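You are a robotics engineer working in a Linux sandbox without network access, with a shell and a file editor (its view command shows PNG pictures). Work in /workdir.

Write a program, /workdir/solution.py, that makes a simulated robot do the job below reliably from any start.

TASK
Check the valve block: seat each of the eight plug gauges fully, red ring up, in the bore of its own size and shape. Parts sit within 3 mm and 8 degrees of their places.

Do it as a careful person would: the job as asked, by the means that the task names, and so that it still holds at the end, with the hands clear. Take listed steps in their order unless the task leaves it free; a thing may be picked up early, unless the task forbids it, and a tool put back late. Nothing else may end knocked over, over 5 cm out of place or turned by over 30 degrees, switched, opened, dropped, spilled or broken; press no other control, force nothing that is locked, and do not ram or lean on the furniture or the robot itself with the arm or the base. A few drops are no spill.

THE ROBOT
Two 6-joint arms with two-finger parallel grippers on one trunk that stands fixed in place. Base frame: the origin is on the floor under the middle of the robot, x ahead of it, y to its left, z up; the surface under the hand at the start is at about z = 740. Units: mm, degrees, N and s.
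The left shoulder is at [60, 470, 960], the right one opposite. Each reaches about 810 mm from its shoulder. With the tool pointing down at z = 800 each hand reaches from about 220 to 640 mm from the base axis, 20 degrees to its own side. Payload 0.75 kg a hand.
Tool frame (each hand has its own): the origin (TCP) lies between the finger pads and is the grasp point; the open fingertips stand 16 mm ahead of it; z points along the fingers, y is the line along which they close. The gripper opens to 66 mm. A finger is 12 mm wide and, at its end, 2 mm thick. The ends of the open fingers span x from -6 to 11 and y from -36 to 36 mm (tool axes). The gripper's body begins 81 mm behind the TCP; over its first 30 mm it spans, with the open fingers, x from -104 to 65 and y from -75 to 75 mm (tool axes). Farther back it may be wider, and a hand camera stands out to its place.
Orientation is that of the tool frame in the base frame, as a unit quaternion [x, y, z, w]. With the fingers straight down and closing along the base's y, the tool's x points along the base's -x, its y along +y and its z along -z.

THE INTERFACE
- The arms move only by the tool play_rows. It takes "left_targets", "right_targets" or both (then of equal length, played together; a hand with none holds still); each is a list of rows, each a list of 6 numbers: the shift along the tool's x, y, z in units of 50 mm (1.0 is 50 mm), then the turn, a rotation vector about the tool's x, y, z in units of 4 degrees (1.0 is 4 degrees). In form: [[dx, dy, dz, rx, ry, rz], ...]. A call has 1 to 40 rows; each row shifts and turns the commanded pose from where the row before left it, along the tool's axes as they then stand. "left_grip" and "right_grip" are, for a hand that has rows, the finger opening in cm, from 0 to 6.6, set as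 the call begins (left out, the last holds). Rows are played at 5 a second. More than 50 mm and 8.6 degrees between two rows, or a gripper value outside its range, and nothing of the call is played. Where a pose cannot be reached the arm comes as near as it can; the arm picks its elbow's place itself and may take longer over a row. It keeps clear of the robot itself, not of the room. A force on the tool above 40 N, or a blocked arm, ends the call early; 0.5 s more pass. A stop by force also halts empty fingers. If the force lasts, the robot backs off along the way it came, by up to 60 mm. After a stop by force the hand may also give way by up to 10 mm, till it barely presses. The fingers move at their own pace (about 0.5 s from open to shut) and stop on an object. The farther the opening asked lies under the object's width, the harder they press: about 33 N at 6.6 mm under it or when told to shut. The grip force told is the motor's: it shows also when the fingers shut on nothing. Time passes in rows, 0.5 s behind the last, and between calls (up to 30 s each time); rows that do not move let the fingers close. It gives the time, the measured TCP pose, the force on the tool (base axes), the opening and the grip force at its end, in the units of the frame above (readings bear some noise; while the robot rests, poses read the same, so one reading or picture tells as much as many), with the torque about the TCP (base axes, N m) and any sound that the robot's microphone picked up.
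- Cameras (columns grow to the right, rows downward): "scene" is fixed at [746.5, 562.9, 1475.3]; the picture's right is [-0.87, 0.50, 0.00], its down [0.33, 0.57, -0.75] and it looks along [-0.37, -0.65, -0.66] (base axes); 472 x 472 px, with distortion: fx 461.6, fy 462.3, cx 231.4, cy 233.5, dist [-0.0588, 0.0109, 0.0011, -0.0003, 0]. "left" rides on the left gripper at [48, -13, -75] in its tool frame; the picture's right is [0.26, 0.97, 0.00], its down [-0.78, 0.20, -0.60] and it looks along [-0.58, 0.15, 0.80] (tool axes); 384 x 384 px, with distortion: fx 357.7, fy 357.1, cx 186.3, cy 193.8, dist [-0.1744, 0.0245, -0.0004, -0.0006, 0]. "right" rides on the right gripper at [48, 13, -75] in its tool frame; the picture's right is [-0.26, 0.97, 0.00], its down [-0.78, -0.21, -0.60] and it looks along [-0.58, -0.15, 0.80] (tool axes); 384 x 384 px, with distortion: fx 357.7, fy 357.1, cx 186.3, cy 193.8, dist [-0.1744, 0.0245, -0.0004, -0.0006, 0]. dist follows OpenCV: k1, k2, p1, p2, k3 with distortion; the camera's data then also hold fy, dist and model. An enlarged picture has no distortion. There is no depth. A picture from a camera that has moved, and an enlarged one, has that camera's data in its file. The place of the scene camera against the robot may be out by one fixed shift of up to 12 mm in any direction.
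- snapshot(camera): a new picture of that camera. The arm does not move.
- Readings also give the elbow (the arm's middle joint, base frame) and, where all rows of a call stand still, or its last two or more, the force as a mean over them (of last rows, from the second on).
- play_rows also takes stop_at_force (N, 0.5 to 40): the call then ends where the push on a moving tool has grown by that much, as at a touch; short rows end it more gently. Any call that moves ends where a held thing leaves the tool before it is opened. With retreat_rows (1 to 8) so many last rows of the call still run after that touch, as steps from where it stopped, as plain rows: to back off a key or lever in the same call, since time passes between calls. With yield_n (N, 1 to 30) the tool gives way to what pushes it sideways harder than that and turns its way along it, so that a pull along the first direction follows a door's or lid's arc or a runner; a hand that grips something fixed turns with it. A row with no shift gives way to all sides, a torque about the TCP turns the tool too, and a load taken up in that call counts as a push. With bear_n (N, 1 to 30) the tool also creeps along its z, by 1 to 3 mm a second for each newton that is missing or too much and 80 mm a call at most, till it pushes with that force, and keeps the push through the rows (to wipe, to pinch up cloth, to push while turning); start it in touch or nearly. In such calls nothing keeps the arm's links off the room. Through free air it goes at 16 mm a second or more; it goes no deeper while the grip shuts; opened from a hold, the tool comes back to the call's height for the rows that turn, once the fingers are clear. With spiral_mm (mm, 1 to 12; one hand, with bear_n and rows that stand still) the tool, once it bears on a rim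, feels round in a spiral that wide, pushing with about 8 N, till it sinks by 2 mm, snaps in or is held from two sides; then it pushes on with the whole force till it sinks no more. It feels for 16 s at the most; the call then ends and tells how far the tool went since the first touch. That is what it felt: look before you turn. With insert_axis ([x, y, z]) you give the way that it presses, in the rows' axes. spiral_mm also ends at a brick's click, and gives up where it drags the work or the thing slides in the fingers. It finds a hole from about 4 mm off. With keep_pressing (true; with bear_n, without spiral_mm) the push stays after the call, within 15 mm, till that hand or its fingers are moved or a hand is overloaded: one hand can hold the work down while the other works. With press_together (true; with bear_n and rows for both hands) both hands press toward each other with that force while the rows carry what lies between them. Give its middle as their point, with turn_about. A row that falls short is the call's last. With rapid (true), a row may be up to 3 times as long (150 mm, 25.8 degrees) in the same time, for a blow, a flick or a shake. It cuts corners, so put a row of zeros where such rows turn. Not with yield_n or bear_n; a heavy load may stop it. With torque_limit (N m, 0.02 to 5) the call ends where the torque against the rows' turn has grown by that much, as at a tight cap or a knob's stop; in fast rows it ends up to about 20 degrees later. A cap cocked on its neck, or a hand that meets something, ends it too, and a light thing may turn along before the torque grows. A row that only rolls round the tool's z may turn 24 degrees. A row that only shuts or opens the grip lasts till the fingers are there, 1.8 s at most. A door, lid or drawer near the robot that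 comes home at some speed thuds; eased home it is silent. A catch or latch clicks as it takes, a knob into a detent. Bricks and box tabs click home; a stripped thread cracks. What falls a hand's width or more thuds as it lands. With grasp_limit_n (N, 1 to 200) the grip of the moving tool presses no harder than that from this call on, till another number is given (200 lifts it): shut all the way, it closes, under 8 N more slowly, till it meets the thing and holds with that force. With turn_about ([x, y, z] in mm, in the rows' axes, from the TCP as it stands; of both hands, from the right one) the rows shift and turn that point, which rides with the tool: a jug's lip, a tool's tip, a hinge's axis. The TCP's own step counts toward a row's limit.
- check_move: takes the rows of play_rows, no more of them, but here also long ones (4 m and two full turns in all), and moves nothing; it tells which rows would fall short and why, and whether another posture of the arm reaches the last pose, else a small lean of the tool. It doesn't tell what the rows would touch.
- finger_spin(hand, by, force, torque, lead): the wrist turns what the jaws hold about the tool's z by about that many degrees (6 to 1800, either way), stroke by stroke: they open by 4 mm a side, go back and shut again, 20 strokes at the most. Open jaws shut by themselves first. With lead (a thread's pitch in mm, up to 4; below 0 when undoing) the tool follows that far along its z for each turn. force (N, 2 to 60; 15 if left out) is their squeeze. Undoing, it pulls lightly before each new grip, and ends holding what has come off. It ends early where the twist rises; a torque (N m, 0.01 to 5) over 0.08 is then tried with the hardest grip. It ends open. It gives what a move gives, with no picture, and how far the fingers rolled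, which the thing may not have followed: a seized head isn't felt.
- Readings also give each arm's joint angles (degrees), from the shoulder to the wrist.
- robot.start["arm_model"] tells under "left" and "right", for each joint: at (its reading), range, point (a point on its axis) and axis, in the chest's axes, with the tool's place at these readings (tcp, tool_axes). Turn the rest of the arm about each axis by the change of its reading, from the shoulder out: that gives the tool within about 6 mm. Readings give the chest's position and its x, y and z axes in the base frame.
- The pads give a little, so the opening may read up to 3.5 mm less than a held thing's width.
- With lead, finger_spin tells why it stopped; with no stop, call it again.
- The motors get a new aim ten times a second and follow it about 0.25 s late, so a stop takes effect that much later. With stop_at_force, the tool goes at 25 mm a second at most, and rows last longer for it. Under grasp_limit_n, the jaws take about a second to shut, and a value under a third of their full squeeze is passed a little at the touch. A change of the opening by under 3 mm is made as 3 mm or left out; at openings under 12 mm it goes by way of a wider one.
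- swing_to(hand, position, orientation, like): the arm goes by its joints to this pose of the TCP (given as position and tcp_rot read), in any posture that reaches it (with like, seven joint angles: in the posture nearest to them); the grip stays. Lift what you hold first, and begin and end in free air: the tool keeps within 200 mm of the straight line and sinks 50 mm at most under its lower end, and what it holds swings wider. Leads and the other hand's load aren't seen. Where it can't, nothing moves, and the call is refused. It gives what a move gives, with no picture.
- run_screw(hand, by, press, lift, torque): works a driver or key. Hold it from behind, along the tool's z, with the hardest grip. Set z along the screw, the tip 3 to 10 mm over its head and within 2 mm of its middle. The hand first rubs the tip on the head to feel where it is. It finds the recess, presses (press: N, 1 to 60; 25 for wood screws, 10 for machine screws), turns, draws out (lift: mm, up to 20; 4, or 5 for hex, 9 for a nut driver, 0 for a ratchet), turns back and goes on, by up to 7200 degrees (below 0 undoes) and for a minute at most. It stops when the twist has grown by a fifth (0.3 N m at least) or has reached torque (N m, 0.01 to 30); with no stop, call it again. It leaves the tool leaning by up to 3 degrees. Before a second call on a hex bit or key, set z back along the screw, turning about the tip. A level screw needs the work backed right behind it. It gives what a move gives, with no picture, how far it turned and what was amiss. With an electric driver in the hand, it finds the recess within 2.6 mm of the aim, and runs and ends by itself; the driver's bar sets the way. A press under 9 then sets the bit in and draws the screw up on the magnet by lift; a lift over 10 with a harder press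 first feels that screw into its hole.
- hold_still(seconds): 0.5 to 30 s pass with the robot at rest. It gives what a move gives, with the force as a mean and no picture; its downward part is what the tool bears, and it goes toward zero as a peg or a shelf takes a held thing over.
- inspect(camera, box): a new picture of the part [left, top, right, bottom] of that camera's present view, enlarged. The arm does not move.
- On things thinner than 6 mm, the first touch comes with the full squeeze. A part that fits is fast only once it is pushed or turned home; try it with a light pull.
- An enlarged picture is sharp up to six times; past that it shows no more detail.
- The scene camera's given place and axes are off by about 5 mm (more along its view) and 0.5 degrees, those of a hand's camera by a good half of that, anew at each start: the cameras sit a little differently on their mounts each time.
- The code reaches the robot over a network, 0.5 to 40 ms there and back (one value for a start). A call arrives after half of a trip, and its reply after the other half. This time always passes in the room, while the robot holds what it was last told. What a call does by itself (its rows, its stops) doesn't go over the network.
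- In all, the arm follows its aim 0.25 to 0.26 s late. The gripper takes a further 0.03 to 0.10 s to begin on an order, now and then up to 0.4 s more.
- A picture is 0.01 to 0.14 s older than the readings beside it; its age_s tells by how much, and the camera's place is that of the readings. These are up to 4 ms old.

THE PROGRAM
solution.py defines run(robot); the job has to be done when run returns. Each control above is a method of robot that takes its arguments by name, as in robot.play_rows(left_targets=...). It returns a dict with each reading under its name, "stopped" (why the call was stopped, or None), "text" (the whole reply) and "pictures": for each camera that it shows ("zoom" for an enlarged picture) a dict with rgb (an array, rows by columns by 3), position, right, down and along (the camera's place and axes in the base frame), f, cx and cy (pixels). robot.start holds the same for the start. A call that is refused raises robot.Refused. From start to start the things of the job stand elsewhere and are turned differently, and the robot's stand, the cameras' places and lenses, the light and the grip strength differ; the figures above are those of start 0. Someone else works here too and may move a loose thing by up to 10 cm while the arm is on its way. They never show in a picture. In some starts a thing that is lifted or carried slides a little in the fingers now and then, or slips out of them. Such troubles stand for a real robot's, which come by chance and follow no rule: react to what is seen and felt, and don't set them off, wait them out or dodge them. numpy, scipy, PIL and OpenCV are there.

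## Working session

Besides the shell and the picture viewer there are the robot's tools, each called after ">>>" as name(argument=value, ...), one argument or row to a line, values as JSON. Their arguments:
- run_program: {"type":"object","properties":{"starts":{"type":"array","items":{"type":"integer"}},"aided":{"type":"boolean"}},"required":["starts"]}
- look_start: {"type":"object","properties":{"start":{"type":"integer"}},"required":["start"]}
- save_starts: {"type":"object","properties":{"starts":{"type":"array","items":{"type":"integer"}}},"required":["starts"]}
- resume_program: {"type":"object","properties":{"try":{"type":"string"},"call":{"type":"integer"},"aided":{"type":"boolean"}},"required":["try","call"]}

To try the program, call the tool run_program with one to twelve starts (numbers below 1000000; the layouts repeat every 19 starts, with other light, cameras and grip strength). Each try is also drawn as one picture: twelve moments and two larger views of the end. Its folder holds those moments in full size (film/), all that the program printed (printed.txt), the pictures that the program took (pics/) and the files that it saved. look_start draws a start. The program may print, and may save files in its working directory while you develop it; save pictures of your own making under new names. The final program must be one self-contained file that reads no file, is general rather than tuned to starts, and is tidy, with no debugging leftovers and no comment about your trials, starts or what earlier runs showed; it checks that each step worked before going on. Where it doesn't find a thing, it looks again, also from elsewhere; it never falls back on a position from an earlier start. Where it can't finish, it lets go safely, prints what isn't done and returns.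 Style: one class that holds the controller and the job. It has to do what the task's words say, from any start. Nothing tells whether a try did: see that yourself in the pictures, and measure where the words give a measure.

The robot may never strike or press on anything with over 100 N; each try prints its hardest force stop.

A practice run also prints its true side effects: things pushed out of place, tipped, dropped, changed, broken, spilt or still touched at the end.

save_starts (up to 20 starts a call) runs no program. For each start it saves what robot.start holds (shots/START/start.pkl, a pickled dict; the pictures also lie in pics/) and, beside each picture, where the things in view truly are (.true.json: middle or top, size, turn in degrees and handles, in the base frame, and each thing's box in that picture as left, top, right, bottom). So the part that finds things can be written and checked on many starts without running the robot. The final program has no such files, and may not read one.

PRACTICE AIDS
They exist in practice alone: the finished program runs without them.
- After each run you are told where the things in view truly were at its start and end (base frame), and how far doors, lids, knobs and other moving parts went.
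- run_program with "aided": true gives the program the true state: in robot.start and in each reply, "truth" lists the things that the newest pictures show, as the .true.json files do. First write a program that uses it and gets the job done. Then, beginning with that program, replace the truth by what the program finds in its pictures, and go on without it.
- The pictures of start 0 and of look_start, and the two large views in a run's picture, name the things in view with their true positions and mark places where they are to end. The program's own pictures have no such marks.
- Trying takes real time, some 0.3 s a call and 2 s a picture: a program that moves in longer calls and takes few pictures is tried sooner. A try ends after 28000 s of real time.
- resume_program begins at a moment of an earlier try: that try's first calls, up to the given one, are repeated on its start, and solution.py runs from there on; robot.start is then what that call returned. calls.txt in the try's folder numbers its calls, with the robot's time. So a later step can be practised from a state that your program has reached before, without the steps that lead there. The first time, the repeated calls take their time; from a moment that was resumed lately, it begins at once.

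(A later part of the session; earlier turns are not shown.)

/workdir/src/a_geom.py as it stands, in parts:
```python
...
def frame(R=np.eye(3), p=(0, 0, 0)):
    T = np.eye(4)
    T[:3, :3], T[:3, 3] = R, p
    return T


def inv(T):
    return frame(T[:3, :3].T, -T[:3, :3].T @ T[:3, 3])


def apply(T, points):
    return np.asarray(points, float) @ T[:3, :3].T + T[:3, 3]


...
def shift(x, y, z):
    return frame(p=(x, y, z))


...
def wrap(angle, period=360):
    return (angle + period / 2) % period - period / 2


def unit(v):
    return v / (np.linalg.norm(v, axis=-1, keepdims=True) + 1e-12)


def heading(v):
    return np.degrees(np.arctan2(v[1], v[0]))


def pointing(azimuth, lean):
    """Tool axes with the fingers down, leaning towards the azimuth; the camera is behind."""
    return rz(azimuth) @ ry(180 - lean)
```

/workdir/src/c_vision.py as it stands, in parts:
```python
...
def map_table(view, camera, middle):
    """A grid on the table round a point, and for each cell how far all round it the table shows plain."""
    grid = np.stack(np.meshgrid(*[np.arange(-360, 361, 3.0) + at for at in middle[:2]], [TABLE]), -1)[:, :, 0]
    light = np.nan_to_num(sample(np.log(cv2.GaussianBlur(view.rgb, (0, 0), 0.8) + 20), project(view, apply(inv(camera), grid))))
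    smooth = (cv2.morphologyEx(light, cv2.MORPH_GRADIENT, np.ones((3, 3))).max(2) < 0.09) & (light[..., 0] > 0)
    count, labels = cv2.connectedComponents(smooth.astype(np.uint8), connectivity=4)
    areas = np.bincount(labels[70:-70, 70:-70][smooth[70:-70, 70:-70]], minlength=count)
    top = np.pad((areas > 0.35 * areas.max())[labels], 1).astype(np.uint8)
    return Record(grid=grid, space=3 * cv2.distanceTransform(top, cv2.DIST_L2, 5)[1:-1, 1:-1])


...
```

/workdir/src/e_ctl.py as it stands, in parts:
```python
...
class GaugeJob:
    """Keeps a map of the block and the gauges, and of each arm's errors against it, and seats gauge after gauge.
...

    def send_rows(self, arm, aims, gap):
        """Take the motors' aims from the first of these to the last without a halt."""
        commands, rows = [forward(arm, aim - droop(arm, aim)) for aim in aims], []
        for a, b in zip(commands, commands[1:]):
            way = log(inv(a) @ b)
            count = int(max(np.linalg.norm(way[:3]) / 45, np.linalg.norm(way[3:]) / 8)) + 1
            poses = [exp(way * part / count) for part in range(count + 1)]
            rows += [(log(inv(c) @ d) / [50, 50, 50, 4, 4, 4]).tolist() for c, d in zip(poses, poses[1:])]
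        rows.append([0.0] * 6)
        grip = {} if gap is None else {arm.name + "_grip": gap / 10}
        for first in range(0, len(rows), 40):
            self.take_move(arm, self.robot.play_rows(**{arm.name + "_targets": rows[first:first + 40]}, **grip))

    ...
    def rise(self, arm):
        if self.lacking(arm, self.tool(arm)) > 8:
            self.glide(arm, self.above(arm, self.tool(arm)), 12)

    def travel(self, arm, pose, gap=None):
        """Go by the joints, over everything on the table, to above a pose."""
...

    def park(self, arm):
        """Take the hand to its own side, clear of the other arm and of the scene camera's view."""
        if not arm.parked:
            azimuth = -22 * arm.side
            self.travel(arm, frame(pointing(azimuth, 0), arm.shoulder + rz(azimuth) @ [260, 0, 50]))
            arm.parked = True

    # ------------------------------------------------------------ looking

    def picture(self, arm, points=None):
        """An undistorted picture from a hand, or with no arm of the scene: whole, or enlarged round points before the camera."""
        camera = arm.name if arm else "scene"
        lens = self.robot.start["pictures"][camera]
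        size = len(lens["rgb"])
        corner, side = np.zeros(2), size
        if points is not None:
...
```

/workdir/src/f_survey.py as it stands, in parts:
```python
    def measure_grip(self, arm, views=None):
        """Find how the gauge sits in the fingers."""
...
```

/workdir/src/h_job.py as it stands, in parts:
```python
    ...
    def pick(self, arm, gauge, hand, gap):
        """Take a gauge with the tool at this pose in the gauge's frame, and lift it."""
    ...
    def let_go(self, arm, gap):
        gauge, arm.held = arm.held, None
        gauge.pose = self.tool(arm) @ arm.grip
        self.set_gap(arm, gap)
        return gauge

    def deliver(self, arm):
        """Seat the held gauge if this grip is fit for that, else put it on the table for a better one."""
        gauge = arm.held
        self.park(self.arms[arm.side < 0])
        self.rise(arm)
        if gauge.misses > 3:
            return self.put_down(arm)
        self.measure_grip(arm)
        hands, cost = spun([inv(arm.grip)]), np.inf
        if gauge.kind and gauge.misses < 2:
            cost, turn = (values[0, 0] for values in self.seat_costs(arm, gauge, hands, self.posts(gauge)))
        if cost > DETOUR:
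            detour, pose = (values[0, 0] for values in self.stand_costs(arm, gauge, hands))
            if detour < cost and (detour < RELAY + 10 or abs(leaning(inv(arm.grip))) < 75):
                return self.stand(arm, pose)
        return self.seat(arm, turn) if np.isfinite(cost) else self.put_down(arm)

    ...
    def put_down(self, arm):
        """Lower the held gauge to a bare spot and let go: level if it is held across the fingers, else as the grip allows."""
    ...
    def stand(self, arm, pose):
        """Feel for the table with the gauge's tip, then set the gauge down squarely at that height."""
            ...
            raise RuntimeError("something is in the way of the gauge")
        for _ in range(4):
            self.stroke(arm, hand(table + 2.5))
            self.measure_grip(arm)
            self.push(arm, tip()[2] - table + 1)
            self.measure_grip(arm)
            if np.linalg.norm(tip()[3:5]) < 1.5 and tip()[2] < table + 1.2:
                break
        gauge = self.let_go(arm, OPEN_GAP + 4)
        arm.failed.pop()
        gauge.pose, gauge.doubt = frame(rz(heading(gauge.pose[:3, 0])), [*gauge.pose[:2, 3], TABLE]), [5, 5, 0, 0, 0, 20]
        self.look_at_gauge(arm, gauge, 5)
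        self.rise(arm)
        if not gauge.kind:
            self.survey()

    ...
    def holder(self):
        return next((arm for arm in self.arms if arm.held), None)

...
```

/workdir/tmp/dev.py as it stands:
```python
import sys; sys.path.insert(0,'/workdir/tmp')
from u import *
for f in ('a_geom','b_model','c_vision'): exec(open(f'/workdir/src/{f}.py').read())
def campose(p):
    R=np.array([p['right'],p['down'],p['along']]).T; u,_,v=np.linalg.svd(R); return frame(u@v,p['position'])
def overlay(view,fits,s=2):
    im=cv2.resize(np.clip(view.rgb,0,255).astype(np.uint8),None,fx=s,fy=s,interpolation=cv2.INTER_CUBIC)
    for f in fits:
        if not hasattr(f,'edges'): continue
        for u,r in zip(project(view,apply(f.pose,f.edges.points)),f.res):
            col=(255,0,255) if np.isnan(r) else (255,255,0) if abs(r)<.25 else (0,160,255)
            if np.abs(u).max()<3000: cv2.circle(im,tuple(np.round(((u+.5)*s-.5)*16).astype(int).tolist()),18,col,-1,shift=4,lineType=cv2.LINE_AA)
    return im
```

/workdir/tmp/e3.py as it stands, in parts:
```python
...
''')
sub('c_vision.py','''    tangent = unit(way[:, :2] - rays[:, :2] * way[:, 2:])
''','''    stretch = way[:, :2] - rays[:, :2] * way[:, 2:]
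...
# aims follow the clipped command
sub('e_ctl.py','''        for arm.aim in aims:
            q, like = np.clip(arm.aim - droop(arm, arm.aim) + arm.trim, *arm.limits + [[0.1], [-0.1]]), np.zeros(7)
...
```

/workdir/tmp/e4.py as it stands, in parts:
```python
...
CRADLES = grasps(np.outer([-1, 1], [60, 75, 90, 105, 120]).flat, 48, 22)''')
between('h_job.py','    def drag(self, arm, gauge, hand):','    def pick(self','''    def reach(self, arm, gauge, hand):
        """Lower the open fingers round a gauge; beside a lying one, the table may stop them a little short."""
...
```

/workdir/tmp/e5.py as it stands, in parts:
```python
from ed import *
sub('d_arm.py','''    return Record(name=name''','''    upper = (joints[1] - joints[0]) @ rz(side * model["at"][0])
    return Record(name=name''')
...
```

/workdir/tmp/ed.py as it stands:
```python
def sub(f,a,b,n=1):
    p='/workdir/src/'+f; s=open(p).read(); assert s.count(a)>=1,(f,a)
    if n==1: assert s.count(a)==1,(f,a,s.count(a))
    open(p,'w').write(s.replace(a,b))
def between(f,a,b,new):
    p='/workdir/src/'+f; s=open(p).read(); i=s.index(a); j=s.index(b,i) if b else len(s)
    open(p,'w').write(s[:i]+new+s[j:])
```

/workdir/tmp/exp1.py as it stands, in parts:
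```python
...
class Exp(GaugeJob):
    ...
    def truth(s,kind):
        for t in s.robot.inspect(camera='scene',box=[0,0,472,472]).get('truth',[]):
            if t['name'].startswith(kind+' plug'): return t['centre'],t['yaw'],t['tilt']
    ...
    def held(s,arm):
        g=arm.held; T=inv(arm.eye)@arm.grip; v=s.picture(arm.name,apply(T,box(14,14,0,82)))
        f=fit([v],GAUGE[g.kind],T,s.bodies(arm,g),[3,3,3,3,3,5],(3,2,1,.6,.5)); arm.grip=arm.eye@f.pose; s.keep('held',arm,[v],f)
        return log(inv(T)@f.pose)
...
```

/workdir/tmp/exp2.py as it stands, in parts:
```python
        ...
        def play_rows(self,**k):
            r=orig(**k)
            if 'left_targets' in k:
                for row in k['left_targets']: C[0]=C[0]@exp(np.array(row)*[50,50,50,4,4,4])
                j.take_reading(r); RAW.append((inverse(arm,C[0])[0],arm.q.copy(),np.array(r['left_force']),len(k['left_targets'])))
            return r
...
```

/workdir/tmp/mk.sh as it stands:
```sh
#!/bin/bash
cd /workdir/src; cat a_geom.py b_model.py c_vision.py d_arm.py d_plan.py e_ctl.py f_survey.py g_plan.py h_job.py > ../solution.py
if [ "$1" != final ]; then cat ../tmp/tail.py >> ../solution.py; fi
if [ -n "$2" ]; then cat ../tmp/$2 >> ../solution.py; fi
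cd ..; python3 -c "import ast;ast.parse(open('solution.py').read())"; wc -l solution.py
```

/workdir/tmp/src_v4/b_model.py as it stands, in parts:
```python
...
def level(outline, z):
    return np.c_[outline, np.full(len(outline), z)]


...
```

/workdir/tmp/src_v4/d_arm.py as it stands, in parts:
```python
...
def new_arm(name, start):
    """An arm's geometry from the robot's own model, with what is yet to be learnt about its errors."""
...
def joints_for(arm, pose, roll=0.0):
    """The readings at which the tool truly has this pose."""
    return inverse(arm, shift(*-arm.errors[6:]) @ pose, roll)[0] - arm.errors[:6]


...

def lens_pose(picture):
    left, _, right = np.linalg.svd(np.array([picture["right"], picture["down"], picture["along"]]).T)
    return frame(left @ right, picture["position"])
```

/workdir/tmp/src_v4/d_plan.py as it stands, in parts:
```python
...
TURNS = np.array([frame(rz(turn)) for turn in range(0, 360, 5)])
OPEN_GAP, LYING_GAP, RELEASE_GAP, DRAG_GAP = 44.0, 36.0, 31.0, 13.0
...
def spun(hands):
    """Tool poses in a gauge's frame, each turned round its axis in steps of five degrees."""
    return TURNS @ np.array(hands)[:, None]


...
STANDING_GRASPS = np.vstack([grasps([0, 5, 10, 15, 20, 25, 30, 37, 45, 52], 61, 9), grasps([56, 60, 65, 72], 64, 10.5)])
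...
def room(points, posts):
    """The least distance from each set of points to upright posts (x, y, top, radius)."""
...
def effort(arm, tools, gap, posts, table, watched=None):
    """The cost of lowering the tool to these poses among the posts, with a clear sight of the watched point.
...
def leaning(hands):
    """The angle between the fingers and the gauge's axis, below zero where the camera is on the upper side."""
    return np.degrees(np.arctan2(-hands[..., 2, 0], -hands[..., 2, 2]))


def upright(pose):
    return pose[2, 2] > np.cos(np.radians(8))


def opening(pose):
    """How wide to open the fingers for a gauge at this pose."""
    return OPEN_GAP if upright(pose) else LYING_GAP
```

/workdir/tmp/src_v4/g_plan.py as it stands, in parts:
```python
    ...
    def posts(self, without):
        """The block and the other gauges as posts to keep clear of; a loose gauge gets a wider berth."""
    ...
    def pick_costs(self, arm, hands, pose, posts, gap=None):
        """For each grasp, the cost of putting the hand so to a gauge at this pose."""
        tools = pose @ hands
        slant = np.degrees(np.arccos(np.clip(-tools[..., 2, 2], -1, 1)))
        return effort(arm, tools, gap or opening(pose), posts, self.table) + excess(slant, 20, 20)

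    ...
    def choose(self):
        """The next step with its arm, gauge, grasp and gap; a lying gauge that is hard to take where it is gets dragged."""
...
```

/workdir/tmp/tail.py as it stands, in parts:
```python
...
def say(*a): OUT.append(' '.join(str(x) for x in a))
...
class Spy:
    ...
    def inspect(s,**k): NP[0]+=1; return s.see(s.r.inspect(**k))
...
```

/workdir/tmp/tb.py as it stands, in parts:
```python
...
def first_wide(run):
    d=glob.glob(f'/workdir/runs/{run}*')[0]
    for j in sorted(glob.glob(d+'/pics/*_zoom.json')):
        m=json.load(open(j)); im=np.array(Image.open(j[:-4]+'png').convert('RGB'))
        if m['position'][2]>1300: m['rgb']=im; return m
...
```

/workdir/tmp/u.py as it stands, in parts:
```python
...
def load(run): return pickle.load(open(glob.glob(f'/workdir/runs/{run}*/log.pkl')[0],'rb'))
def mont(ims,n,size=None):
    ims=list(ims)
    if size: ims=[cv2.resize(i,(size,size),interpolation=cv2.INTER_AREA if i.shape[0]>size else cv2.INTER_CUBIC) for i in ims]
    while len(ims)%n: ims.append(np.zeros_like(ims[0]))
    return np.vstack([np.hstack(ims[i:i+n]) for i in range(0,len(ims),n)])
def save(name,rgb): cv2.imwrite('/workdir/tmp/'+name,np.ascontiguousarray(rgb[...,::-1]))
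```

```bash
cd /workdir/tmp; python3 - <<'E'
from tb import *
ims=[]
for n in (51,11,59,67,50,41,62,26):
    f=sorted(glob.glob(f'/workdir/runs/*_start{n}/pics/000_scene.png'))
    d=f[-1].split('/')[3]
    m=first_wide(d) or dict(rgb=np.array(Image.open(f[-1]).convert('RGB')))
    ims.append(cv2.putText(m['rgb'].copy(),d,(2,22),0,.7,(255,255,0),2))
save('z.png',mont(ims,4,390))
E
```

```text
(no output)
```

View /workdir/tmp/z.png

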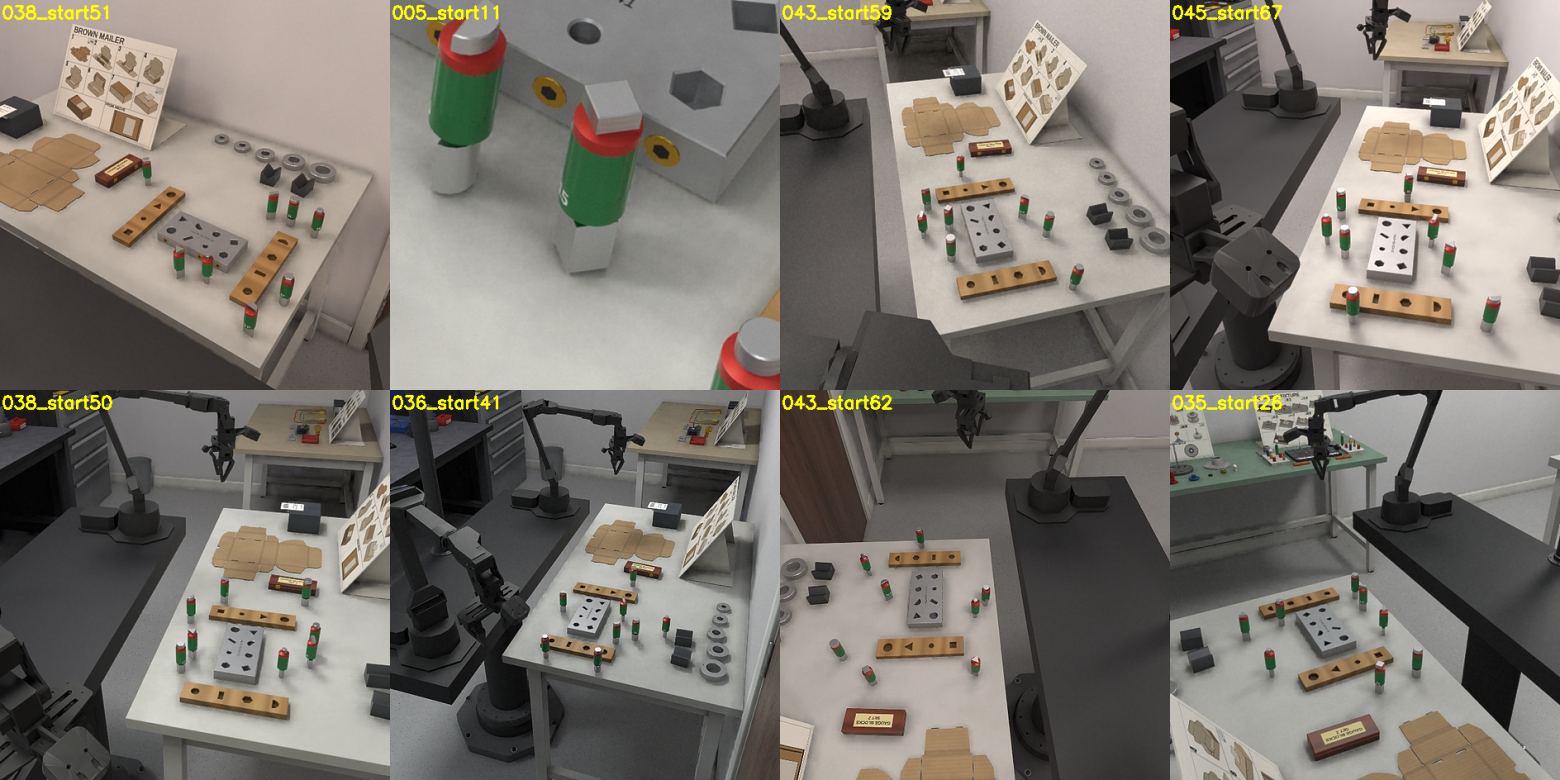

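```bash
cd /workdir; cat > solution.py <<'E'
import numpy as np
def run(robot):
    def tr(tag):
        r=robot.inspect(camera='left',box=[0,0,384,384])
        print(tag,[{k:v for k,v in t.items() if k in('centre','tilt')} for t in r.get('truth',[]) or [] if 'half' in t['name']])
    def pr(r): print(r['t'],r['left_position'],r['left_force'],r['left_finger_gap'],r['left_gripper_force'],r['stopped'],end=' ')
    pr(robot.start); tr('before')
    for f in (10,4,2,1):
        pr(robot.play_rows(left_targets=[[0]*6]*3,left_grip=0,grasp_limit_n=f)); tr(f)
    for g in (2.6,4.8):
        pr(robot.play_rows(left_targets=[[0]*6]*3,left_grip=g)); tr(g)
E
```

```text
(no output)
```

>>> resume_program(
  try="045_start73",
  call=767,
  aided=true,
)

```text
start 73: the program ran to its end; ended at 737 s after 13 calls; force stops 0; side effects: none; picture: runs/051_start73/film.png
truly, at the start (base frame, mm): square plug gauge middle [286.0, 273.0, 781.0], turned -125.0 degrees; small round plug gauge middle [533.0, 346.0, 781.0], turned -65.0 degrees; triangle plug gauge middle [598.0, 91.0, 781.0], turned -58.0 degrees; large round plug gauge middle [530.0, 148.0, 781.0], turned 25.0 degrees; medium round plug gauge middle [367.0, -124.0, 781.0], turned 117.0 degrees; flat plug gauge middle [330.0, 53.0, 781.0], turned -134.0 degrees; hexagon plug gauge middle [644.0, 179.0, 781.0], turned -79.0 degrees; half round plug gauge middle [626.0, 31.0, 781.0], turned 62.0 degrees; gauge holder middle [458.0, -67.0, 748.0], turned -90.0 degrees; gauge holder middle [458.0, 243.0, 748.0], turned -90.0 degrees; valve block middle [448.0, 88.0, 753.0], turned -90.0 degrees; brown mailer right inner wall middle [390.0, 470.0, 741.0], turned to 0.0 degrees (shut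 90.0, open 0.0); gauge block case middle [553.0, 428.0, 752.0], turned -4.0 degrees; brown mailer right wall top middle [390.0, 497.0, 741.0], turned to 0.0 degrees (shut 90.0, open 0.0); brown mailer right outer wall middle [390.0, 525.0, 741.0], turned to -0.0 degrees (shut 90.0, open 0.0); brown mailer right back ear middle [465.0, 531.0, 741.0], turned to 0.0 degrees (shut 90.0, open 0.0)
truly, at the end (base frame, mm): square plug gauge middle [471.0, 19.0, 789.0], turned 120.0 degrees; small round plug gauge middle [425.0, 65.0, 789.0], turned -110.0 degrees; triangle plug gauge middle [471.0, 157.0, 789.0], turned -50.0 degrees; large round plug gauge middle [425.0, 157.0, 789.0], turned 16.0 degrees; medium round plug gauge middle [471.0, 65.0, 789.0], turned 133.0 degrees; flat plug gauge middle [425.0, 111.0, 789.0], turned -35.0 degrees; hexagon plug gauge middle [425.0, 19.0, 789.0], turned -70.0 degrees; half round plug gauge middle [556.0, 138.0, 781.0], turned 166.0 degrees; valve block middle [448.0, 88.0, 753.0], turned -90.0 degrees; gauge holder middle [457.0, 244.0, 748.0], turned -90.0 degrees; vee block middle [758.0, 68.0, 757.0], turned -86.0 degrees; gauge holder middle [458.0, -67.0, 748.0], turned -90.0 degrees; vee block middle [763.0, -22.0, 757.0], turned -97.0 degrees; gauge block case middle [553.0, 428.0, 752.0], turned -4.0 degrees; setting ring middle [851.0, 129.0, 748.0], turned -86.0 degrees; setting ring middle [857.0, 208.0, 747.0], turned -104.0 degrees
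truly, parts that move: brown mailer right inner wall turns from 90 (shut) to 0 (open) degrees: 0 at the start, 0 to 0 on the way, 0 at the end; brown mailer right wall top turns from 90 (shut) to 0 (open) degrees: 0 at the start, 0 to 0 on the way, 0 at the end; brown mailer right outer wall turns from 90 (shut) to 0 (open) degrees: -0 at the start, -0 to -0 on the way, -0 at the end; brown mailer right back ear turns from 90 (shut) to 0 (open) degrees: 0 at the start, 0 to 0 on the way, 0 at the end
729.4 [558.6, 141.4, 815.0] [-1.5, 0.6, 4.3] 22.4 28.8 None before [{'centre': [556.0, 138.0, 781.0], 'tilt': 1}]
730.6 [559.0, 141.6, 814.9] [-2.4, 0.2, 3.8] 22.7 10.0 None 10 [{'centre': [556.0, 138.0, 781.0], 'tilt': 1}]
731.7 [559.0, 141.6, 814.9] [-1.5, 0.0, 3.8] 23.0 3.8 None 4 [{'centre': [556.0, 138.0, 781.0], 'tilt': 1}]
732.9 [559.0, 141.7, 814.9] [-1.4, 0.2, 3.4] 23.0 3.7 None 2 [{'centre': [556.0, 138.0, 781.0], 'tilt': 1}]
734.1 [559.0, 141.7, 814.8] [-2.1, 0.6, 4.3] 23.0 2.8 None 1 [{'centre': [556.0, 138.0, 781.0], 'tilt': 0}]
735.2 [558.4, 142.2, 813.3] [-2.2, 1.5, 2.3] 25.9 0.0 None 2.6 [{'centre': [556.0, 138.0, 781.0], 'tilt': 0}]
736.6 [558.9, 142.4, 813.0] [0.2, 0.8, 1.2] 48.0 0.0 None 4.8 [{'centre': [556.0, 138.0, 781.0], 'tilt': 0}]
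```

```bash
cd /workdir/tmp; cp -r ../src src_v5; python3 - <<'E'
from ed import *
sub('c_vision.py','''    smooth = (cv2.morphologyEx(light, cv2.MORPH_GRADIENT, np.ones((3, 3))).max(2) < 0.09) & (light[..., 0] > 0)
''','''    smooth = cv2.morphologyEx(light, cv2.MORPH_GRADIENT, np.ones((3, 3))).max(2) < 0.09
    smooth &= light[..., 1] > max(0, np.percentile(light[..., 1], 92) - 0.5)
''')
sub('c_vision.py','how far all round it the table shows plain."""','how far all round it the table shows light and plain."""')
sub('d_arm.py','''def lens_pose(picture):''','''def parking_pose(arm, eye):
    """A tool pose at the arm's own side, clear of the other arm, at which it hides least of the table from an eye."""
    sights = unit(level(np.mgrid[-230:231:46, -350:351:50].reshape(2, -1).T + WORK_MIDDLE, TABLE) - eye)
    choices = []
    for azimuth in (22, 0, 45, 70, 95):
        for radius in (260, 380):
            pose = frame(pointing(-azimuth * arm.side, 0), arm.shoulder + rz(-azimuth * arm.side) @ [radius, 0, 50])
            q = joints_for(arm, pose)
            elbow = arm.shoulder + arm.links[0] * (rz(q[0]) @ ry(q[1] + arm.crook))[:, 2]
            joints = [arm.shoulder, elbow, *apply(pose, [[0, 0, -arm.links[2]], [0, 0, -60], [70, 0, -80]])]
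            points = np.linspace(joints[:-1], joints[1:], 6).reshape(-1, 1, 3)
            hidden = (np.linalg.norm(np.cross(sights, points - eye), axis=2) < 70).any(0).mean()
            choices.append((hidden + abs(azimuth - 22) / 2000 + radius / 10000, pose))
    return min(choices, key=lambda choice: choice[0])[1]


def lens_pose(picture):''')
between('e_ctl.py','    def park(self, arm):','    # ------------------------------------------------------------ looking','''    def park(self, arm):
        if not arm.parked:
            self.travel(arm, parking_pose(arm, self.scene[:3, 3]))
            arm.parked = True

''')
sub('e_ctl.py','def send_rows(self, arm, aims, gap):','def send_rows(self, arm, aims, gap, squeeze=200):')
sub('e_ctl.py','''grip = {} if gap is None else {arm.name + "_grip": gap / 10}''','''grip = {} if gap is None else {arm.name + "_grip": gap / 10, "grasp_limit_n": squeeze}''')
sub('h_job.py','''    def deliver(self, arm):''','''    def ease_off(self, arm):
        """Slacken the grip by steps before letting go, so that a standing gauge settles on its foot instead of being pulled over."""
        for squeeze in (10, 4, 1):
            self.send_rows(arm, [arm.aim] * 3, 0, squeeze)
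        self.send_rows(arm, [arm.aim] * 3, 2 * RADIUS + 3.5)

    def deliver(self, arm):''')
sub('h_job.py','''        gauge = self.let_go(arm, OPEN_GAP + 4)
''','''        self.ease_off(arm)
        gauge = self.let_go(arm, OPEN_GAP + 4)
''')
E
cat > pk.py <<'E'
from tb import *
for f in ('d_arm','d_plan'): exec(open(f'/workdir/src/{f}.py').read())
st=pickle.load(open('/workdir/shots/0/start.pkl','rb'))
for r in np.load('cams.npy'):
    o=[]
    for n in('left','right'):
        a=new_arm(n,st); p=parking_pose(a,r[1:4]); d=p[:3,3]-a.shoulder; o.append((round(-a.side*heading(d)),round(np.hypot(*d[:2]))))
    if o!=[(22,260)]*2: print(int(r[0]),r[1:4],o)
E
python3 pk.py; sed -n 1,30p ed.py
```

```text
11 [-191.1 -432.6 1444.8] [(22, 260), (22, 380)]
59 [ 262.7 -617.  1461. ] [(22, 260), (45, 260)]
72 [-118.7  486.2 1371.3] [(70, 380), (22, 260)]
73 [ 305.3  781.6 1334.1] [(70, 260), (22, 260)]
def sub(f,a,b,n=1):
    p='/workdir/src/'+f; s=open(p).read(); assert s.count(a)>=1,(f,a)
    if n==1: assert s.count(a)==1,(f,a,s.count(a))
    open(p,'w').write(s.replace(a,b))
def between(f,a,b,new):
    p='/workdir/src/'+f; s=open(p).read(); i=s.index(a); j=s.index(b,i) if b else len(s)
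    open(p,'w').write(s[:i]+new+s[j:])
```

```bash
cd /workdir/tmp; cat > rel_test.py <<'E'

# ---- release test
RNG=np.random.default_rng(5); CNT=[0]; RES=[]
_ease=GaugeJob.ease_off
def ease(s,arm):
    CNT[0]+=1; v=CNT[0]%3>0; h=inv(arm.grip); s.robot.truth.pop('half round',None); s.picture(arm); t=s.robot.truth.get('half round',{}).get('tilt')
    RES.append([v,round(leaning(h)),round(arm.q[3]),round(wrap(90-heading(h[:3,1]))) if arm.held.kind else None,t])
    if v: _ease(s,arm)
GaugeJob.ease_off=ease
_lg=GaugeJob.let_go
def let_go(s,arm,gap):
    g=_lg(s,arm,gap)
    if RES and len(RES[-1])==5:
        s.robot.hold_still(seconds=1); s.robot.truth.pop('half round',None); s.picture(arm); RES[-1].append(s.robot.truth.get('half round',{}).get('tilt',90)); say('REL',RES[-1])
    return g
GaugeJob.let_go=let_go
def advance(s):
    arm=s.holder()
    if CNT[0]>=21: return True
    if arm:
        g=arm.held; s.park(s.arms[arm.side<0]); s.rise(arm); s.measure_grip(arm); hands=spun([inv(arm.grip)]); opts=[]
        for spot,t in s.spots:
            if room(spot[None,None],s.posts(g)[3:])[0]<30 or t>2: continue
            c=effort(arm,shift(*spot)@hands,OPEN_GAP,s.posts(g),s.table)[0]
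            opts+=[(c[k]+RNG.uniform(0,12),shift(*spot)@TURNS[k]) for k in range(0,72,3) if c[k]<12]
        if not opts or abs(leaning(inv(arm.grip)))>75: return s.put_down(arm)
        return s.stand(arm,min(opts,key=lambda o:o[0])[1])
    g=[g for g in s.gauges if g.kind=='half round' or not upright(g.pose)]
    if not g: return True
    g=g[0]
    if upright(g.pose):
        hands=STANDING_GRASPS; c=np.array([s.pick_costs(a,hands,g.pose,s.posts(g)) for a in s.arms])
        c=c+RNG.uniform(0,8,c.shape)+20*(leaning(hands)<24)+6*(leaning(hands)>58)
    else:
        s.spots=s.spots; al=s.gauges; ch=None
        for o in al: o.was,o.seated=o.seated,o is not g
        try: ch=s.choose()
        finally:
            for o in al: o.seated=o.was
        return ch[0](*ch[1:]) if ch else True
    if not np.isfinite(c.min()): return True
    i,j,k=np.unravel_index(c.argmin(),c.shape); return s.pick(s.arms[i],g,hands[j,k],opening(g.pose))
GaugeJob.advance=advance
E
./mk.sh dev rel_test.py
```

```text
1716 solution.py
```

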